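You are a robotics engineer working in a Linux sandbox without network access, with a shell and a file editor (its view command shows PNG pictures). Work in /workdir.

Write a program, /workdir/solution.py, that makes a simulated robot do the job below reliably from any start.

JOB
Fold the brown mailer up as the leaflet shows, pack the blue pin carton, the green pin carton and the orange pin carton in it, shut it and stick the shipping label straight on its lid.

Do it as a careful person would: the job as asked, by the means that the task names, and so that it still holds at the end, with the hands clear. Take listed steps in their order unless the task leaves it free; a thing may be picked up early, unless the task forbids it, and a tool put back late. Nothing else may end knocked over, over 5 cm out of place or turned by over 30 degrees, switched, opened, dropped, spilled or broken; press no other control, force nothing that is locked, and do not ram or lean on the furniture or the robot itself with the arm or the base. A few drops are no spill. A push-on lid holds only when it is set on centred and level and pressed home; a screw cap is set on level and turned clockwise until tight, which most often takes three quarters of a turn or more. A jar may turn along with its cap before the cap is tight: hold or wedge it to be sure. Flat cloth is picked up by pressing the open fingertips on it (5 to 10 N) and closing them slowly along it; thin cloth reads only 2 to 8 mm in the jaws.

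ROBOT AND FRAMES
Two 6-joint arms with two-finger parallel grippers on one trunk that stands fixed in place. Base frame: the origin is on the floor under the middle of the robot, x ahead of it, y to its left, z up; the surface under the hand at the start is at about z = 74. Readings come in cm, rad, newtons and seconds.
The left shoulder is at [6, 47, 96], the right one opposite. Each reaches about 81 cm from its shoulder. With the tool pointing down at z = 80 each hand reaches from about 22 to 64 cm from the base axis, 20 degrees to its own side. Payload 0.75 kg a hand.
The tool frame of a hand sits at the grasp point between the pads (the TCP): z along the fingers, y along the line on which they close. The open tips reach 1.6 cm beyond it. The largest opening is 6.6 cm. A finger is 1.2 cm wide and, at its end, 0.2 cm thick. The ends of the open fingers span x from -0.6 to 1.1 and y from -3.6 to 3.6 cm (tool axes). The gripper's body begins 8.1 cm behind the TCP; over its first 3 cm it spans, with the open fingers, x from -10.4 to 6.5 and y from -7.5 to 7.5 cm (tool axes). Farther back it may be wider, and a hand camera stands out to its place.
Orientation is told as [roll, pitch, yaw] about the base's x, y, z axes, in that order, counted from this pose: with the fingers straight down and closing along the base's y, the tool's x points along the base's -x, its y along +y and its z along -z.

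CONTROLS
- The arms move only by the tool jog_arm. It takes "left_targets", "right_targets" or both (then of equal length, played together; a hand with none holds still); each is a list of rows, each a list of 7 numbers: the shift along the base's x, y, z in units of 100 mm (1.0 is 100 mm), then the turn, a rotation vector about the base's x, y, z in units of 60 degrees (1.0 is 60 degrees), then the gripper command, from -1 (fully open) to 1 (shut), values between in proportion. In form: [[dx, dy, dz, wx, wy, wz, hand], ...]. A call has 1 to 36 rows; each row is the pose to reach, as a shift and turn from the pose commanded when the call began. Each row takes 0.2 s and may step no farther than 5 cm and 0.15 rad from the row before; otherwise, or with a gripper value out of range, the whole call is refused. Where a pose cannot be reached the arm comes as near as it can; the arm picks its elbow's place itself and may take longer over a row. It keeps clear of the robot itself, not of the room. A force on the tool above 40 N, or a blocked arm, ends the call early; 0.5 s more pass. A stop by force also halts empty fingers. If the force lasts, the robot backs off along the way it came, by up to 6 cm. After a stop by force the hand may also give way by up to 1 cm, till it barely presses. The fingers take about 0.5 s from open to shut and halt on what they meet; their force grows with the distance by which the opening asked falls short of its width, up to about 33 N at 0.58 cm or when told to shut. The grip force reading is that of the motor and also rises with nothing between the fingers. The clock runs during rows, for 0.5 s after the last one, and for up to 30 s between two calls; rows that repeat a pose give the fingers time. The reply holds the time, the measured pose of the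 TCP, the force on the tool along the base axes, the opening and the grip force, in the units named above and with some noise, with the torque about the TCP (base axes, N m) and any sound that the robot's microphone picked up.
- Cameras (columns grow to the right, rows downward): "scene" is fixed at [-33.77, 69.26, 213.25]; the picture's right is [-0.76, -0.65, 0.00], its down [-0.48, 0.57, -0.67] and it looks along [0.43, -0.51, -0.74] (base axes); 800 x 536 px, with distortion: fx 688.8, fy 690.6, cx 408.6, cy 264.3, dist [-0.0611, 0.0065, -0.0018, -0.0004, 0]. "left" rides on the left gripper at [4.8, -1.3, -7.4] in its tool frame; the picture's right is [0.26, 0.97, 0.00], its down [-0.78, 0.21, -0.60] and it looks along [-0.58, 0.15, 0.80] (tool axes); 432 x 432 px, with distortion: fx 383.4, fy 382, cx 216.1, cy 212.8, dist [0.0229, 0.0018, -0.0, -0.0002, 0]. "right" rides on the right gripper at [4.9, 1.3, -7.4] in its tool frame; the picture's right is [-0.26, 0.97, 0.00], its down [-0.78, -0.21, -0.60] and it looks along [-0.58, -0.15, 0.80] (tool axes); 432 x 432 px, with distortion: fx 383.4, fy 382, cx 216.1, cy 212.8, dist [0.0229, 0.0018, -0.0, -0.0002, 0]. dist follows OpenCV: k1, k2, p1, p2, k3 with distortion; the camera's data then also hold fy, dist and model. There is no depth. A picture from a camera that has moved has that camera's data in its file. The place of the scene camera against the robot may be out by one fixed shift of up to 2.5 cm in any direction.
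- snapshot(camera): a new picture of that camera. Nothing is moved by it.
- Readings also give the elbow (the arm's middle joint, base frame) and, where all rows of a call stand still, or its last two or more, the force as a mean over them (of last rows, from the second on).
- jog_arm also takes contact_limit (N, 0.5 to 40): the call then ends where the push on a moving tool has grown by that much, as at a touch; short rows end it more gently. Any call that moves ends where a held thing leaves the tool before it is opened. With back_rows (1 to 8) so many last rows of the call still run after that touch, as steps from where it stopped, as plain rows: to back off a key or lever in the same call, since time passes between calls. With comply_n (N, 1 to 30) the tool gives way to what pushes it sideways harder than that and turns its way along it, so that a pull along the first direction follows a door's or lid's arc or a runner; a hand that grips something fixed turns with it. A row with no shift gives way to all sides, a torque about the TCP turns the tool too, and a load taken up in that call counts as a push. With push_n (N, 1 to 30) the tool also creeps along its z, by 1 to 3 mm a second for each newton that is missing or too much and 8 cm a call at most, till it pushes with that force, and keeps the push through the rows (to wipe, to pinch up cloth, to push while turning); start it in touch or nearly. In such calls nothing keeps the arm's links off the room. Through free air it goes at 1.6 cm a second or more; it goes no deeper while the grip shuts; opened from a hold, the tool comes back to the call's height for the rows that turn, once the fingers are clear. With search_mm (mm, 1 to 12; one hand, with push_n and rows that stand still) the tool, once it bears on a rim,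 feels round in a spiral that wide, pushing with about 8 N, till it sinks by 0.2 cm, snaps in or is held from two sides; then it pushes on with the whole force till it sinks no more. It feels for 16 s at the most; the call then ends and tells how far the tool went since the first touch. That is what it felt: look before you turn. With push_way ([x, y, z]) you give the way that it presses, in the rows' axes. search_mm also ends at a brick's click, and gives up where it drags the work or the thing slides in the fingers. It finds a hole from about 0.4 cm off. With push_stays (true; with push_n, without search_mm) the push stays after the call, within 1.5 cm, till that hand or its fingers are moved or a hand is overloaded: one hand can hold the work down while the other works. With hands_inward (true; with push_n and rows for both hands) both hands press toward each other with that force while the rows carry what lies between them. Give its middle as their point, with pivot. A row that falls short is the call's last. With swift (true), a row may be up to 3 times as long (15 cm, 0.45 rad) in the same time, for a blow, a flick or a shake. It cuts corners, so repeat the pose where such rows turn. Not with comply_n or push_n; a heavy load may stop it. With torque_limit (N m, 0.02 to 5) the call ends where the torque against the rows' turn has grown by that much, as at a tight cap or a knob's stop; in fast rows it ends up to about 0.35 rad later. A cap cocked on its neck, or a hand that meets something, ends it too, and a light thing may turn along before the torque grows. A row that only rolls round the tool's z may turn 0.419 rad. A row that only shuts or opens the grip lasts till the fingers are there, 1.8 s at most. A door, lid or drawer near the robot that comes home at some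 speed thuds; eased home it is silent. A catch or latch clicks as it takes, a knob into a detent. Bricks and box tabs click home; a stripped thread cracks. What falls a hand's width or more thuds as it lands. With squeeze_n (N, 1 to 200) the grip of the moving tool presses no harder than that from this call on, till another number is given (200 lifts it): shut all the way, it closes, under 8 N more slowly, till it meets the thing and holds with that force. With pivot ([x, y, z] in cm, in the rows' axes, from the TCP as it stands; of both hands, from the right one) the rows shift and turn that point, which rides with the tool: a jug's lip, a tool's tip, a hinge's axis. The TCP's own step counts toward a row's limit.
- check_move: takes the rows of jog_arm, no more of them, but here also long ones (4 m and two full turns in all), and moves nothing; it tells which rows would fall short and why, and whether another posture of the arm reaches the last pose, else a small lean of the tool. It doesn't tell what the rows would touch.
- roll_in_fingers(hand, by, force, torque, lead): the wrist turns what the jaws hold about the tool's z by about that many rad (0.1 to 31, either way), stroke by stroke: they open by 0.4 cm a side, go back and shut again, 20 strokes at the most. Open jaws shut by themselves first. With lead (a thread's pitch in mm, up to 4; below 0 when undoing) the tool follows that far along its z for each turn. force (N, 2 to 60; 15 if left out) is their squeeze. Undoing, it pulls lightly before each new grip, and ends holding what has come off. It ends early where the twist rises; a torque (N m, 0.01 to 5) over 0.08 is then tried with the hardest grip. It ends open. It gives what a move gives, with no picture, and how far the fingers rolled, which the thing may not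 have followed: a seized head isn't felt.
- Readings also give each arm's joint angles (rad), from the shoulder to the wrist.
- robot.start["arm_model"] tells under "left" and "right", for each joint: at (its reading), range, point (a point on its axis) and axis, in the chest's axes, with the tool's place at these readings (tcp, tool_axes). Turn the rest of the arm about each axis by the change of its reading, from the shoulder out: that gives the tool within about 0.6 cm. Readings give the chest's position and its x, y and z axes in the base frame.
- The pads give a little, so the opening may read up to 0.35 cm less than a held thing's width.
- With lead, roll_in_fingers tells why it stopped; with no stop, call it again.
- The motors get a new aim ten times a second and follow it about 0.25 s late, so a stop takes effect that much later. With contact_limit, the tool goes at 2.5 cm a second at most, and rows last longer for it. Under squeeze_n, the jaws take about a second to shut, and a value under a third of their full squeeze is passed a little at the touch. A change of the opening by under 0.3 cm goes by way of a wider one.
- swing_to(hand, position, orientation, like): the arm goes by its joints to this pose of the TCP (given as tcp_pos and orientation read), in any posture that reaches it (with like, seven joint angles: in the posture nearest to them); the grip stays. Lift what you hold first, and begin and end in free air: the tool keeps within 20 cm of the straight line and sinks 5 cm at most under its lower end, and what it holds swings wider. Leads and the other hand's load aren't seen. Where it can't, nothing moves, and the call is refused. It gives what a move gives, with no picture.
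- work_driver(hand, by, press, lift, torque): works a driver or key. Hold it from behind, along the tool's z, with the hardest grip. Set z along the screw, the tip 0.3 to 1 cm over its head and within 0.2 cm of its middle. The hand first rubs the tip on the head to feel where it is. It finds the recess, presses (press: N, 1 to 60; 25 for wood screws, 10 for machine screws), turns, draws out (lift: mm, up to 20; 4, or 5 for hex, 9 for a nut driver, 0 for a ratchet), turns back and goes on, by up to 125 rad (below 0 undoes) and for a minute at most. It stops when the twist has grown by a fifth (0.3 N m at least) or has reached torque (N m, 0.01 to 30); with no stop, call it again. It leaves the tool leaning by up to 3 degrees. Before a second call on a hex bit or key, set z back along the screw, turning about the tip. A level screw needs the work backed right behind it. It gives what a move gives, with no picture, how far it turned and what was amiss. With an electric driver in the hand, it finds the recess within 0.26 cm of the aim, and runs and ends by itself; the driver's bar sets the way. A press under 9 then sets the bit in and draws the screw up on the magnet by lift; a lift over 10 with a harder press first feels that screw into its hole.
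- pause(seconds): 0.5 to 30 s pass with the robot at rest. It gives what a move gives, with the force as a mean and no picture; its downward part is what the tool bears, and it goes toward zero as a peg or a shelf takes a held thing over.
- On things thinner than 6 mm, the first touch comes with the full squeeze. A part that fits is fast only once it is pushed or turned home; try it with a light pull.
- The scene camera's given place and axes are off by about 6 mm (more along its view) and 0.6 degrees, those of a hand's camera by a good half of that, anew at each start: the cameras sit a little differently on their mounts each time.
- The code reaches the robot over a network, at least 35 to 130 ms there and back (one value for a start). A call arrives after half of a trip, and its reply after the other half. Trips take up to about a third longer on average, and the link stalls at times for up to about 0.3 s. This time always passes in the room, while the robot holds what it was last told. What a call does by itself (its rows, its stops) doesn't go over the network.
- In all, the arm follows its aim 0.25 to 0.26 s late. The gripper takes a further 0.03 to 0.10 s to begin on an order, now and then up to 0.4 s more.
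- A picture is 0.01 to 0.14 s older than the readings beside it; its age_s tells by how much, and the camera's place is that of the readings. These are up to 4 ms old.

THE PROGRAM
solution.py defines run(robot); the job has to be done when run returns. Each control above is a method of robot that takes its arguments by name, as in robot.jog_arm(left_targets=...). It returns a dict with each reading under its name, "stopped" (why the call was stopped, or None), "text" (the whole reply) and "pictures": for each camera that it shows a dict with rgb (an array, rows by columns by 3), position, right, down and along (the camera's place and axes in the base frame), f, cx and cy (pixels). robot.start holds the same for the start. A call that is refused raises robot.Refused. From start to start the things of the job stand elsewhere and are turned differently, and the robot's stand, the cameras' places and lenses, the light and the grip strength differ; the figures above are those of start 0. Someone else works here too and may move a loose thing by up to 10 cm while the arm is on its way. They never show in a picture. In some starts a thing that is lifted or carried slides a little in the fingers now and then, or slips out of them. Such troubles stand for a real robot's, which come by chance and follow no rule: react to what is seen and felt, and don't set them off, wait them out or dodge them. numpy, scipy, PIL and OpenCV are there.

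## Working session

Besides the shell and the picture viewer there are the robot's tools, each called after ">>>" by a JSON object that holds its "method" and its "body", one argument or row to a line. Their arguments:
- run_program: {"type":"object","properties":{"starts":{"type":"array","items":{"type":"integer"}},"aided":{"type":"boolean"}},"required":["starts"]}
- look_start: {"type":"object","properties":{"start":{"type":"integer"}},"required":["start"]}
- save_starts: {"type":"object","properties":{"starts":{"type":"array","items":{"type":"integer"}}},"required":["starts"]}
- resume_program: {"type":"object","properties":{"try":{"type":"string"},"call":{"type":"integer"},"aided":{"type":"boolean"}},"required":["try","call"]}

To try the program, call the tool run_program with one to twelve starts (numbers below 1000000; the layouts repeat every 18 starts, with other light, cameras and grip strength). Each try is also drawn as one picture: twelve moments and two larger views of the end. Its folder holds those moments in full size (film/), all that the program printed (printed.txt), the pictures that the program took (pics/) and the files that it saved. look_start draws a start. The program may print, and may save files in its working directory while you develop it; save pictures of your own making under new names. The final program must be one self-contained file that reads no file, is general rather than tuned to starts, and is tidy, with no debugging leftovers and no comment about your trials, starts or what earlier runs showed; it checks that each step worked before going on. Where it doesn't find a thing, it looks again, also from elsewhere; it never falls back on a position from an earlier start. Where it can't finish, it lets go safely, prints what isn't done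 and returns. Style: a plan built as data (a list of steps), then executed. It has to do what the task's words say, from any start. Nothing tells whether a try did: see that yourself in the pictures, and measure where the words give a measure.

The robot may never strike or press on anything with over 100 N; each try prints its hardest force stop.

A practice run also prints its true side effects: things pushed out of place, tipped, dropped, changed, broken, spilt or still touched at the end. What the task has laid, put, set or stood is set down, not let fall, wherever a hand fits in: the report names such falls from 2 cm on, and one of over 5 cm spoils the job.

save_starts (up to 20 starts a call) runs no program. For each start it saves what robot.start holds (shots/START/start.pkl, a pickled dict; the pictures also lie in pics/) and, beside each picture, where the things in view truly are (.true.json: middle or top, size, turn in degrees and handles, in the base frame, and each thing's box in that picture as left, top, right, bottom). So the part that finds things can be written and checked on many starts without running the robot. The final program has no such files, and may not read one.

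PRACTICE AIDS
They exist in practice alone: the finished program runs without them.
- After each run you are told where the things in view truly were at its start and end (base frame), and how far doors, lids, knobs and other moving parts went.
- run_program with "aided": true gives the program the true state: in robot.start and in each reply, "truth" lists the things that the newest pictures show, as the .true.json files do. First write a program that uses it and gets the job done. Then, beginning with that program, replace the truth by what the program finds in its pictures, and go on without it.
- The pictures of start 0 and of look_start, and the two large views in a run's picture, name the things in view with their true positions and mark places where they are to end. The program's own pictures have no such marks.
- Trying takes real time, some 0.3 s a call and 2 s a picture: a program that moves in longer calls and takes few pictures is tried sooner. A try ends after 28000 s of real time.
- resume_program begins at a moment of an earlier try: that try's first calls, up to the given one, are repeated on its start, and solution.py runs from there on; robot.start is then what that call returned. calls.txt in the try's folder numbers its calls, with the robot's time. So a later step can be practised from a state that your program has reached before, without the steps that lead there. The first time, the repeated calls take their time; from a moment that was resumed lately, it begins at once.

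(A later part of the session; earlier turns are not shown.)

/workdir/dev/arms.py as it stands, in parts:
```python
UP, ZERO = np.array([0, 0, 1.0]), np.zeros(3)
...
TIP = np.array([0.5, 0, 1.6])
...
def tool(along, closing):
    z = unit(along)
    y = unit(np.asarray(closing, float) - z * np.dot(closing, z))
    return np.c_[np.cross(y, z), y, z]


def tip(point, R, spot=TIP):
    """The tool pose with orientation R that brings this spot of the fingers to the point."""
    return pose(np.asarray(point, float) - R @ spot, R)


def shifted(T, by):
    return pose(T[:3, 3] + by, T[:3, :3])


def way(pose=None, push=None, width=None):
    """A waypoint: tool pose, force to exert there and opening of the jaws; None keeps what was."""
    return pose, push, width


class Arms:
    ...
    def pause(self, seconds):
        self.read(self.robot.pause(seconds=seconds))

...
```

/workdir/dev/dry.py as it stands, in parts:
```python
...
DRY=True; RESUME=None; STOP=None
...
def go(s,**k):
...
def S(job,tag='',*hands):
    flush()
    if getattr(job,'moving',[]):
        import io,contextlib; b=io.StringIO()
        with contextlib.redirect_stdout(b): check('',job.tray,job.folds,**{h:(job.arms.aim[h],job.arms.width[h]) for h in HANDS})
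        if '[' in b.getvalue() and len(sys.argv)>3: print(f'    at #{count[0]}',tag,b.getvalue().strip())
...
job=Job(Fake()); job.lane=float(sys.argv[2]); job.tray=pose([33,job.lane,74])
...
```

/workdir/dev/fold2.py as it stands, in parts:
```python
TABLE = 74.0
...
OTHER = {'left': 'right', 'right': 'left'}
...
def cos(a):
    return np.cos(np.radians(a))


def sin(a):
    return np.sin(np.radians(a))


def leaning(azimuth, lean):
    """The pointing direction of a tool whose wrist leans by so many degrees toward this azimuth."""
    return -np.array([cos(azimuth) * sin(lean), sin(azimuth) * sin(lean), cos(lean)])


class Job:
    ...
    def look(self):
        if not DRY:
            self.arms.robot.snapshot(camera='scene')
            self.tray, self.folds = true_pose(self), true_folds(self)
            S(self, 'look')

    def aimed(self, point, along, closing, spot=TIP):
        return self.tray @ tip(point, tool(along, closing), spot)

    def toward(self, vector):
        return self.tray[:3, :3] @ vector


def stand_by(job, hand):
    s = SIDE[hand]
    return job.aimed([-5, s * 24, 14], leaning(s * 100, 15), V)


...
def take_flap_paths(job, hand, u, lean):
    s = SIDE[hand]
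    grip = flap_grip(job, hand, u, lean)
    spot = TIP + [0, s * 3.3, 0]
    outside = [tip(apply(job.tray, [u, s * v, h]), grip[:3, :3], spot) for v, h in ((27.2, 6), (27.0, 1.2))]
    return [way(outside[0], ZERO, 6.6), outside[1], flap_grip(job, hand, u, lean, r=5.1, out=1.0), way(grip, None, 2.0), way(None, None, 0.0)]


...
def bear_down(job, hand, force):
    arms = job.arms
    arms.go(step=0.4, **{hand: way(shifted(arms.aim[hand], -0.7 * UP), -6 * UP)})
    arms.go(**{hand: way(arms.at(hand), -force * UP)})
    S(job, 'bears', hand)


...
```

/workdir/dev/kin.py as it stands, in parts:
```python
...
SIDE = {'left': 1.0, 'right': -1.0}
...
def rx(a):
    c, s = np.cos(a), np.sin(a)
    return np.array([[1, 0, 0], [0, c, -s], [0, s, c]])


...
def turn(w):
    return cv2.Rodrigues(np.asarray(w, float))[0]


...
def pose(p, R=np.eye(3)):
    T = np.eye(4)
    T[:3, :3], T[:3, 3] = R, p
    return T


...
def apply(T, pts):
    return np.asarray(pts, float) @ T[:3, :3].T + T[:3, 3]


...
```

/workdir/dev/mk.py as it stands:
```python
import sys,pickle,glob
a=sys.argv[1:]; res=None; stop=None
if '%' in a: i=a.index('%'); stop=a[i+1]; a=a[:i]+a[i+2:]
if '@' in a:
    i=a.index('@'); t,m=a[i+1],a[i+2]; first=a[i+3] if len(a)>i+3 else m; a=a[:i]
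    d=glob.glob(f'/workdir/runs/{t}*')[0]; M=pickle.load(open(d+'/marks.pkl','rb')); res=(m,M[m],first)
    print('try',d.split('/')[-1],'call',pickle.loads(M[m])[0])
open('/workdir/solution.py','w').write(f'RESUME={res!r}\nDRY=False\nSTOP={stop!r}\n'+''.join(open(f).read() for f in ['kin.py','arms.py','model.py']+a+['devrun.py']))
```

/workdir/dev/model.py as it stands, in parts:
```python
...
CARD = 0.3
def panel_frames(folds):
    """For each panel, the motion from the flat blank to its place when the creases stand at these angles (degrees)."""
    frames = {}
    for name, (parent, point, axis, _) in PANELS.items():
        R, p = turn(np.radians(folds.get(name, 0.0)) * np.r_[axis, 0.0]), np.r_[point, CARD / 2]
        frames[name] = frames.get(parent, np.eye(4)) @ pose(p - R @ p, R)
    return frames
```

```bash
cd /workdir/dev; cat > x1.py <<'E'


def ear_finger(job, hand, wall, a, up=0.0, h=3.2):
    s, w = SIDE[hand], 1 if wall == 'back' else -1
    frame = panel_frames(job.folds)[wall]
    point = apply(frame, [w * (5.65 + h), s * (10.49 + 4.2 * cos(a) + 0.6 * sin(a)), 0.15 + 4.2 * sin(a) - 0.6 * cos(a)]) + up * UP
    if wall == 'front':
        return job.aimed(point, leaning(s * 90, 20), s * U)
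    azimuth, lean, roll = (np.interp(a, (10, 50, 95, 150), k) for k in ((95, 105, 150, 182), (48, 36, 24, 31), (-15, -30, -45, -40)))
    along = leaning(s * azimuth, lean)
    return job.aimed(point, along, turn(along * np.radians(s * roll)) @ np.cross(UP, along))


def ear(job, hand, wall):
    arms, s = job.arms, SIDE[hand]
    job.look()
    name = f'{hand} {wall} ear'
    start = ear_finger(job, hand, wall, -15)
    outside = shifted(start, job.toward([0, s * 4, 3.5]))
    arms.go(free=True, **{hand: [way(job.aimed([-12, s * 20, 12], leaning(s * 100, 15), V), ZERO, 0.0)] * (wall == 'back') + [shifted(outside, job.toward([-3, s * 3, 4])), outside]})
    arms.go(step=2, **{hand: start})
    job.moving = [name]
    for stage in ((5, 15), (30, 45), (65, 85, 105), (125, 145, 165)):
        arms.go(step=1.3, **{hand: [ear_finger(job, hand, wall, a) for a in stage]})
        job.folds[name] = stage[-1]
        S(job, f'ear {stage[-1]}', hand)
        if stage[-1] == 45 and not DRY:
            arms.robot.snapshot(camera='scene')
    arms.pause(1)
    arms.go(step=1.5, **{hand: [ear_finger(job, hand, wall, 130), ear_finger(job, hand, wall, 100, 2)]})
    job.folds[name] = 88
    arms.go(**{hand: shifted(arms.aim[hand], job.toward([-3 * (wall == 'back'), s * 6, 6]))})
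    job.moving = []


def push_lid(job):
    arms = job.arms
    job.look()

    def finger(a, off=0.8, v=7.0):
        return job.aimed([5.65 + 22 * cos(a) + off * sin(a), v, 0.15 + 22 * sin(a) - off * cos(a)], leaning(92, 72), U)
    arms.go(free=True, left=finger(50, v=24))
    job.moving = ['back', 'lid', 'tuck']
    arms.go(left=[finger(50), finger(70), finger(93), finger(93), finger(65), finger(65, v=24)])
    job.folds['back'] = 78
    job.moving = []


def wall_grip(job, hand, a=90, r=5.0, v=5.0):
    s = SIDE[hand]
    normal = np.array([sin(a), 0, cos(a)])
    R = turn(normal * np.radians(-s * 20)) @ tool([cos(a), 0, -sin(a)], -s * normal)
    return job.tray @ pose([-5.65 - r * cos(a), s * v, 0.15 + r * sin(a)], R)


def hold_front(job, hand):
    arms, s = job.arms, SIDE[hand]
    job.moving = ['front']
    arms.go(**{hand: [way(None, ZERO), shifted(arms.aim[hand], job.toward([-1, s * 3, 4])), shifted(arms.aim[hand], job.toward([-5, s * 6, 11]))]})
    arms.go(free=True, **{hand: way(wall_grip(job, hand, 80, 11.5), ZERO, 5.0), OTHER[hand]: stand_by(job, OTHER[hand])})
    arms.go(step=2, hold=2, **{hand: [wall_grip(job, hand, 78), way(None, None, 2.0), way(None, None, 0.0)]})
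    arms.go(**{hand: way(wall_grip(job, hand, 89), -5 * UP)})
    bear_down(job, hand, 14)
    job.folds['front'] = 89
    job.look()


def roll_side(job, hand):
    arms, s, holder = job.arms, SIDE[hand], OTHER[hand]
    U0 = -0.5

    def grip(outer, inner, r=4.8):
        along = -np.array([0, s * cos(inner), sin(inner)])
        normal = np.array([0, sin(inner), -s * cos(inner)])
        R = turn(normal * np.radians(-12 * outer / 90)) @ tool(along, normal)
        return job.tray @ pose([U0, s * (10.82 + 7.85 * cos(outer)), 0.15 + 7.85 * sin(outer)] - r * along, R)

    def jaws(v, h, width, tilt=0.0, finger=1):
        R = rx(-s * np.radians(tilt)) @ tool(leaning(180, 12), V)
        return way(job.tray @ tip([U0, s * v, h], R, TIP + [0, finger * s * width / 2, 0]), None, width)
    job.moving = [hand + ' inner', hand + ' outer', hand + ' top', 'front']
    path = take_flap_paths(job, hand, U0, 0)
    arms.go(free=True, **{hand: path[0]})
    arms.go(step=2, angle=0.14, hold=2, **{hand: path[1:]})
    S(job, 'pinched', hand)
    arms.go(step=1.5, **{hand: [grip(a, 64 + 0.45 * a) for a in np.linspace(15, 90, 6)]})
    job.folds.update({hand + ' outer': 90, hand + ' inner': 15})
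    job.look()
    S(job, 'raised', hand, holder)
    arms.go(step=1.5, **{hand: [jaws(9.9, 11.2, 2.5, -10), jaws(9.2, 11.2, 6.6, -5), jaws(7.8, 10.4, 6.6), jaws(6.9, 9.2, 6.6), jaws(6.7, 7.7, 6.6, 3)]})
    job.folds.update({hand + ' inner': 88})
    S(job, 'level', hand, holder)
    arms.go(step=1.5, **{hand: [jaws(6.7, 7.7, 1.8, 3), jaws(6.7, 7.7, 1.8), jaws(4.9, 7.7, 1.8, 0, -1), jaws(4.9, 7.8, 4.2, 4, -1), jaws(4.9, 7.8, 6.6, 4, -1)]})
    S(job, 'swapped', hand, holder)
    for stage in ((20, 40), (55, 70), (80, 90)):
        arms.go(step=1.0, **{hand: [jaws(10.1 - 5.3 * cos(b), 7.45 - 5.3 * sin(b), 1.2 + 5.3 * cos(b), 0, -1) for b in stage]})
        job.folds.update({hand + ' top': stage[-1], hand + ' inner': 90})
        S(job, f'down {stage[-1]}', hand, holder)
    arms.go(hold=3, **{hand: way(None, None, 0.0)})
    S(job, 'squeezed', hand)
    arms.go(hold=1, **{hand: way(None, None, 3.0)})
    S(job, 'loose', hand)
    arms.go(**{hand: shifted(arms.aim[hand], 9 * UP)})
    job.moving = []
    arms.go(free=True, **{hand: stand_by(job, hand)})
    job.look()


def leave(job, hand):
    arms = job.arms
    job.moving = ['front']
    arms.go(**{hand: [way(None, ZERO, 3.0), way(None, None, 5.0), arms.aim[hand] @ pose([0, 0, -7])]})
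    job.look()


def setup(job):
    job.tray = pose([44, job.lane, TABLE])
    job.folds = {'front': 71, 'back': 73, 'left inner': 30, 'right inner': 30}
    job.arms.aim = {'right': job.aimed([2.7, -10.7, CARD], leaning(-94, 50), -U), 'left': job.aimed([-10, -7, 11], leaning(110, 25), U)}


PLAN = [(setup,), (ear, 'left', 'back'), (ear, 'left', 'front'), (push_lid,), (hold_front, 'right'), (roll_side, 'left'), (leave, 'right')]
E
python3 dry.py fold2.py,x1.py 3 0 2>&1 | grep -v Warn | cut -c1-200 | grep -v "^    at.*ear"; python3 mk.py fold2.py x1.py @ 018 fold_ears_left ear_left_back
```

```text
== setup () 0 # 0
== ear ('left', 'back') 0 # 0
  ROW TOO LONG 1 left 17.1 1.39
  ROW TOO LONG 1 right 37.7 1.74
  #2 line 420 ear n=3: [l left back ear 0.0 finger@2] [l left inner 0.6 cam@2]
  #3 line 423 ear n=3: [l left inner 0.5 cam@0]
== ear ('left', 'front') 16 # 8
  #10 line 420 ear n=3: [l left front ear 0.0 finger@2]
== push_lid () 30 # 16
  #18 line 443 push_lid n=21: [l far -60.1 @4]
== hold_front ('right',) 36 # 18
  #19 line 458 hold_front n=6: [r right back ear 0.0 finger@0] [r right inner 0.0 cam@0]
== roll_side ('left',) 47 # 24
    at #26 pinched l d=40 q3=41 q4=39 q5=-10 | r d=50 q3=18 q4=42 q5=128 [front:finger 0.0] | gap 18.4
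    at #27 raised l d=52 q3=-19 q4=74 q5=54 [left inner:finger 0.0] | r d=50 q3=18 q4=42 q5=128 [front:finger 0.0] | gap 3.1
  #28 line 489 roll_side n=6: [hands 0.1 @5]
    at #28 level l d=52 q3=-9 q4=57 q5=54 | r d=50 q3=18 q4=42 q5=128 [front:finger 0.0] | gap 0.1
  #29 line 492 roll_side n=6: [hands 0.5 @3]
    at #29 swapped l d=48 q3=-8 q4=50 q5=51 | r d=50 q3=18 q4=42 q5=128 [front:finger 0.0] | gap 3.3
  #30 line 495 roll_side n=4: [l left front ear 0.7 finger@3]
  #31 line 495 roll_side n=3: [l left front ear 0.6 finger@2]
  #32 line 495 roll_side n=2: [l left front ear 0.5 finger@1]
    at #34 loose l d=47 q3=-12 q4=45 q5=53 | r d=50 q3=18 q4=42 q5=128 [front:finger 0.0] | gap 4.5
== leave ('right',) 66 # 36
end 67.85
try 018_start7 call 67
```

```bash
cd /workdir; ls; ls dev runs; wc -l dev/*.py; cat dev/arms.py
```

```text
dev
mont.py
pics
runs
shots
solution.py
start0
dev:
arms.py
cam0.py
chk.py
core0.py
core1.py
core2.py
devrun.py
dry.py
dz.py
e1.py
e2.py
e3.py
e4.py
e5.py
e6.py
e7.py
e8.py
fold1.py
fold2.py
grid.py
kin.py
kp.py
lay.py
mk.py
model.py
outline.py
p1.py
s1.py
sag.py
t1.py
t2.py
tab.py
x1.py

runs:
002_start7
003_start7
004_start3
004_start7
005_start7
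006_start7
007_start7
008_start7
009_start7
010_start7
011_start7
012_start7
013_start7
014_start7
015_start7
016_start7
017_start7
018_start7
019_start7
   164 dev/arms.py
    18 dev/cam0.py
     4 dev/chk.py
    70 dev/core0.py
   110 dev/core1.py
   118 dev/core2.py
    55 dev/devrun.py
    72 dev/dry.py
    51 dev/dz.py
    28 dev/e1.py
    12 dev/e2.py
    15 dev/e3.py
    26 dev/e4.py
    34 dev/e5.py
    16 dev/e6.py
    10 dev/e7.py
    18 dev/e8.py
   334 dev/fold1.py
   399 dev/fold2.py
    19 dev/grid.py
    84 dev/kin.py
    27 dev/kp.py
    26 dev/lay.py
     8 dev/mk.py
    37 dev/model.py
    59 dev/outline.py
    28 dev/p1.py
    17 dev/s1.py
    37 dev/sag.py
    11 dev/t1.py
    16 dev/t2.py
    11 dev/tab.py
   122 dev/x1.py
  2056 total


UP, ZERO = np.array([0, 0, 1.0]), np.zeros(3)
STIFFNESS = np.array([75.0, 265, 227, 70, 108, 15])
PLAY = np.radians([0.3, 0.55, 0.4, 0.17, 0.1, 0.33])
TIP = np.array([0.5, 0, 1.6])


class Trouble(Exception):
    """A step cannot go on as planned."""


def jacobian(hand, q):
    T, J = forward(hand, q), np.zeros((6, 6))
    for j in range(6):
        U = forward(hand, q + 1e-5 * np.eye(6)[j])
        spin = U[:3, :3] @ T[:3, :3].T
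        J[:, j] = np.r_[(U[:3, 3] - T[:3, 3]) / 100, spin[2, 1], spin[0, 2], spin[1, 0]] / 1e-5
    return J


def sag(hand, q, J):
    """How far each soft joint has to be aimed beyond q to bear the arm's own weight."""
    T, shoulder, elbow, wrist = forward(hand, q, True)
    centre = T[:3, 3] - T[:3, 2] * 10
    torque = np.array([np.cross(centre - o, 7 * UP) @ J[3:, j] for j, o in enumerate([shoulder, shoulder, elbow] + [wrist] * 3)])
    torque *= [1, 1, 1.4, 1.1, 0.75, 1]
    torque[1] += np.cross(elbow - shoulder, 5.5 * UP) @ J[3:, 1]
    return torque / 100 / [55, 265, 250, 65, 130, 15]


def reachable(hand, T):
    q = inverse(hand, T)
    return q is not None and (q > Q_LOW).all() and (q < Q_HIGH).all()


def joints(hand, T):
    if not reachable(hand, T):
        raise Trouble(f'the {hand} hand cannot reach {T[:3, 3].round(1)}')
    return inverse(hand, T)


def between(A, B, t):
    return pose(A[:3, 3] + t * (B[:3, 3] - A[:3, 3]), turn(t * rotvec(B[:3, :3] @ A[:3, :3].T)) @ A[:3, :3])


def gap(A, B):
    return np.linalg.norm(A[:3, 3] - B[:3, 3]), np.linalg.norm(rotvec(B[:3, :3] @ A[:3, :3].T))


def tool(along, closing):
    z = unit(along)
    y = unit(np.asarray(closing, float) - z * np.dot(closing, z))
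    return np.c_[np.cross(y, z), y, z]


def tip(point, R, spot=TIP):
    """The tool pose with orientation R that brings this spot of the fingers to the point."""
    return pose(np.asarray(point, float) - R @ spot, R)


def shifted(T, by):
    return pose(T[:3, 3] + by, T[:3, :3])


def way(pose=None, push=None, width=None):
    """A waypoint: tool pose, force to exert there and opening of the jaws; None keeps what was."""
    return pose, push, width


class Arms:
    """Drives both soft arms along waypoints, making up for sag, joint friction and the forces they are to exert."""

    def __init__(self, robot):
        self.robot = robot
        self.offset = {h: np.zeros(6) for h in HANDS}
        self.bias = {h: np.zeros(6) for h in HANDS}
        self.read(robot.start)
        self.aim = {h: self.at(h) for h in HANDS}
        self.push = {h: ZERO for h in HANDS}
        self.width = {h: min(self.opening(h), 6.6) for h in HANDS}
        self.command = {h: pose(forward(h, q + sag(h, q, jacobian(h, q)))[:3, 3], DOWN) for h, q in self.q.items()}

    def read(self, reply):
        self.reply = reply
        self.raw = {h: pose(reply[h + '_tcp_pos'], from_rpy(reply[h + '_orientation'])) for h in HANDS}
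        self.q = {h: inverse(h, self.raw[h]) for h in HANDS}

    def at(self, hand):
        return forward(hand, self.q[hand] + self.offset[hand])

    def opening(self, hand):
        return self.reply[hand + '_grip_width']

    def force(self, hand):
        return np.array(self.reply[hand + '_ft_force'])

    def pause(self, seconds):
        self.read(self.robot.pause(seconds=seconds))

    def go(self, step=3.5, angle=0.12, hold=0, free=False, **paths):
        """Plays the hands' waypoints together, at most step cm and angle rad a row; free moves go swiftly by the joints."""
        if free:
            step, angle = 6.0, 0.24
        paths = {h: [way(w) if isinstance(w, np.ndarray) else w for w in (p if isinstance(p, list) else [p])] for h, p in paths.items()}
        now = {h: (self.aim[h], self.push[h], self.width[h]) for h in HANDS}
        rows = {h: [] for h in HANDS}
        for i in range(max(map(len, paths.values()))):
            goal = {h: tuple(a if b is None else np.asarray(b, float) for a, b in zip(now[h], (paths.get(h, [])[i:] or [way()])[0])) for h in HANDS}
            track = {h: self.track(h, now[h][0], goal[h][0], free) for h in HANDS}
            pace = [np.max([gap(track[h](t), track[h](t + 0.25)) for t in (0, 0.25, 0.5, 0.75)], 0) * 4 / [step, angle] for h in HANDS]
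            count = int(max(np.max(pace), *(np.linalg.norm(goal[h][1] - now[h][1]) / 6 for h in HANDS)) - 1e-6) + 1
            for h in HANDS:
                (_, f0, w0), (_, f1, w1) = now[h], goal[h]
                rows[h] += [(track[h](t), f0 + t * (f1 - f0), w0 + t * (w1 - w0)) for t in np.arange(1, count + 1) / count]
            now = goal
        commands = {h: self.commands(h, rows[h] + rows[h][-1:] * hold, h in paths) for h in HANDS}
        for h in HANDS:
            self.aim[h], self.push[h], self.width[h] = now[h]
        for first in range(0, len(commands['left']), 36):
            self.send({h: commands[h][first:first + 36] for h in HANDS}, free)

    @staticmethod
    def track(hand, A, B, by_joints):
        if not by_joints:
            return lambda t: between(A, B, t)
        qa, qb = joints(hand, A), joints(hand, B)

        def at(t):
            return pose(A[:3, 3] + t * (B[:3, 3] - A[:3, 3]), forward(hand, qa + t * (qb - qa))[:3, :3])
        return at

    def commands(self, hand, rows, moving):
        last_q, last_push, play, out = self.q[hand] + self.offset[hand], self.push[hand], np.zeros(6), []
        for T, push, width in rows:
            q = joints(hand, T)
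            J = jacobian(hand, q)
            if moving:
                play = np.clip(play + 3 * (q - last_q) + J[:3].T @ (push - last_push) / STIFFNESS, -PLAY, PLAY)
            last_q, last_push = q, push
            lead = play + sag(hand, q, J) + self.bias[hand] + J[:3].T @ push / STIFFNESS
            out.append((forward(hand, q - self.offset[hand] + lead), float(np.clip(1 - width / 3.3, -1, 1))))
        return out

    def send(self, commands, swift):
        targets = {}
        for h, rows in commands.items():
            start = self.command[h]
            targets[h + '_targets'] = [[*map(float, (T[:3, 3] - start[:3, 3]) / 10), *map(float, rotvec(T[:3, :3] @ start[:3, :3].T) / np.radians(60)), grip]
                                       for T, grip in rows]
        self.read(self.robot.jog_arm(**targets, swift=swift))
        self.command = {h: rows[-1][0] for h, rows in commands.items()}
        if self.reply['stopped']:
            for h in HANDS:
                self.command[h], self.aim[h], self.push[h] = self.raw[h], self.at(h), ZERO
            raise Trouble(f'the arms were stopped: {self.reply["stopped"]}')

    def settle(self, *hands, within=0.25):
        """Corrects what is left between aim and reading while the hands hang free."""
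        off = [h for h in hands if gap(self.at(h), self.aim[h])[0] > within]
        for h in off:
            self.bias[h] = self.bias[h] + 0.6 * (inverse(h, self.aim[h]) - self.offset[h] - self.q[h])
        if off:
            self.go(**{h: self.aim[h] for h in off})
```

```bash
cd /workdir; cat dev/model.py; cat dev/devrun.py; cat dev/mk.py
```

```text
def mirrored(half):
    return half + [(u, -v) for u, v in half[::-1]]


def mailer_panels():
    """Name -> (parent, point on the crease, crease axis, outline) in the flat blank: u toward the lid, v to the left."""
    panels = {
        'base': (None, (0, 0), (0, 1), mirrored([(-5.65, 10.82), (5.65, 10.82)])),
        'front': ('base', (-5.65, 0), (0, 1), mirrored([(-12.95, 10.52), (-5.65, 10.52)])),
        'back': ('base', (5.65, 0), (0, -1), mirrored([(5.65, 10.52), (12.96, 10.52)])),
        'lid': ('back', (12.96, 0), (0, -1), mirrored([(12.96, 9.65), (23.88, 9.65)])),
        'tuck': ('lid', (23.88, 0), (0, -1), mirrored([(23.88, 9.17), (28.2, 9.17), (29.3, 8.88), (30.1, 8.07), (30.4, 6.97)]))}
    ear = [(5.98, 10.49), (5.98, 15.35), (6.35, 15.73), (11.15, 15.73), (12.55, 13.4), (12.75, 10.49)]
    wing = [(13.25, 9.7), (13.5, 11.2), (14.1, 12.6), (15.0, 13.85), (16.3, 15.0), (17.8, 16.05), (20.95, 16.05), (23.1, 9.7)]
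    for hand, s in SIDE.items():
        for name, parent, v0, outline in (
                ('front ear', 'front', 10.49, [(-u, v) for u, v in ear[::-1]]), ('back ear', 'back', 10.49, ear), ('wing', 'lid', 9.7, wing),
                ('outer', 'base', 10.82, [(-5.82, 10.82), (-5.82, 18.13), (5.82, 18.13), (5.82, 10.82)]),
                ('top', hand + ' outer', 18.13, [(-5.4, 18.13), (-5.4, 18.82), (5.4, 18.82), (5.4, 18.13)]),
                ('inner', hand + ' top', 18.82, [(-5.37, 18.82), (-5.12, 25.97), (5.12, 25.97), (5.37, 18.82)])):
            panels[hand + ' ' + name] = (parent, (0, s * v0), (s, 0), [(u, s * v) for u, v in outline][::int(s)])
    return panels


PANELS = mailer_panels()
CARD = 0.3


def panel_frames(folds):
    """For each panel, the motion from the flat blank to its place when the creases stand at these angles (degrees)."""
    frames = {}
    for name, (parent, point, axis, _) in PANELS.items():
        R, p = turn(np.radians(folds.get(name, 0.0)) * np.r_[axis, 0.0]), np.r_[point, CARD / 2]
        frames[name] = frames.get(parent, np.eye(4)) @ pose(p - R @ p, R)
    return frames


import pickle, builtins, copy
np.set_printoptions(precision=2,suppress=True,linewidth=200)
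if not DRY:
    _out=open('out.txt','w')
    def print(*a,**k): builtins.print(*a,file=_out,flush=True,**k)
OFF={'right':np.radians([-1.2,0.5,-1.0,3.2,-0.7,1.2]),'left':np.radians([0,-0.6,1.2,0,-1.0,-1.0])}
SHORT={'front wall':'front','back wall':'back','lid':'lid','tuck flap':'tuck'}
for _s in HANDS:
    for _n,_k in(('outer wall','outer'),('wall top','top'),('inner wall','inner'),('front ear','front ear'),('back ear','back ear'),('lid wing','wing')): SHORT[_s+' '+_n]=_s+' '+_k
class Tap:
    def __init__(s,robot): s.r=robot; s.start=robot.start; s.Refused=robot.Refused; s.log=[('start',None,robot.start)]; s.truth={t['name']:t for t in robot.start.get('truth',[])}; s.base=0; s.fresh=set()
    def __getattr__(s,n):
        def f(**k):
            r=getattr(s.r,n)(**k); s.log.append((n,k,r)); s.truth.update({t['name']:t for t in r.get('truth',[])}); s.fresh={t['name'] for t in r.get('truth',[])}
            extra=[l for l in r['text'].split('\n') if l.strip() and not l.startswith(('left_','right_','chest','clock','left joints','right joints','stops so'))]
            if extra and n!='snapshot': print('   !',s.base+len(s.log)-1,extra)
            return r
        return f
def true_folds(job):
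    R=job.arms.robot; t=R.truth; f={k:t['brown mailer '+n]['now'] for n,k in SHORT.items() if 'brown mailer '+n in t}
    for w,sg,kids in(('back',1,('left back ear','right back ear','lid')),('front',-1,('left front ear','right front ear'))):
        if 'brown mailer '+w+' wall' not in R.fresh and 'brown mailer' in R.fresh:
            for k in kids:
                if 'brown mailer '+k in R.fresh and abs(f[k])<8:
                    p=apply(inv(true_pose(job)),t['brown mailer '+k]['centre']); f[w]=np.degrees(np.arctan2(p[2]-0.15,sg*p[0]-5.65)); break
    return f
def true_pose(job): m=job.arms.robot.truth['brown mailer']; return pose([m['centre'][0],m['centre'][1],74.0],rz(np.radians(m['yaw']+90)))
def S(job,tag='',*hands):
    if DRY: return
    a=job.arms; R=a.robot; m=R.truth.get('brown mailer'); ab=lambda k:k if ' ' not in k else k[0].upper()+''.join(w[0] for w in k.split()[1:])
    o=f'[{R.base+len(R.log)-1}] {tag}'
    for h in hands: o+=f' {h[0]}: e{a.at(h)[:3,3]-a.aim[h][:3,3]} F{a.force(h).round(0)} w{a.opening(h)}'
    if m: o+=f" | {m['centre']} y{m['yaw']+90:.0f} t{m['tilt']:.0f} "+' '.join(f"{ab(k)}{'=' if any(SHORT.get(n[13:])==k for n in R.fresh) else '~'}{v:.0f}" for k,v in true_folds(job).items() if abs(v)>1.5)
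    print(o)
def run(robot):
    tap=Tap(robot); job=Job(tap); a=job.arms; marks={}
    if USE_OFF: a.offset=dict(OFF); a.aim={h:a.at(h) for h in HANDS}
    if RESUME:
        tap.base,da,dj,tr=pickle.loads(RESUME[1]); a.__dict__.update(da); job.__dict__.update(dj); tap.truth={**tr,**tap.truth}
    def mark(n):
        marks[n]=pickle.dumps((tap.base+len(tap.log)-1,{k:v for k,v in a.__dict__.items() if k not in('robot','reply','raw','q')},{k:v for k,v in job.__dict__.items() if k not in NOSAVE},tap.truth))
        pickle.dump(marks,open('marks.pkl','wb')); print('==',n,'call',tap.base+len(tap.log)-1,'t',a.reply['clock'])
    try:
        names=['_'.join([p[0].__name__]+[str(x).replace(' ','') for x in p[1:]]) for p in PLAN]
        names=[n+('' if n not in names[:i] else str(names[:i].count(n)+1)) for i,n in enumerate(names)]
        for n,p in list(zip(names,PLAN))[names.index(RESUME[2]) if RESUME else 0:]:
            mark(n)
            if n==STOP: break
            p[0](job,*p[1:])
        else: mark('end')
    except Exception:
        import traceback; print(traceback.format_exc()[-900:])
    finally: pickle.dump(tap.log,open('log.pkl','wb'))
import sys,pickle,glob
a=sys.argv[1:]; res=None; stop=None
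if '%' in a: i=a.index('%'); stop=a[i+1]; a=a[:i]+a[i+2:]
if '@' in a:
    i=a.index('@'); t,m=a[i+1],a[i+2]; first=a[i+3] if len(a)>i+3 else m; a=a[:i]
    d=glob.glob(f'/workdir/runs/{t}*')[0]; M=pickle.load(open(d+'/marks.pkl','rb')); res=(m,M[m],first)
    print('try',d.split('/')[-1],'call',pickle.loads(M[m])[0])
open('/workdir/solution.py','w').write(f'RESUME={res!r}\nDRY=False\nSTOP={stop!r}\n'+''.join(open(f).read() for f in ['kin.py','arms.py','model.py']+a+['devrun.py']))
```

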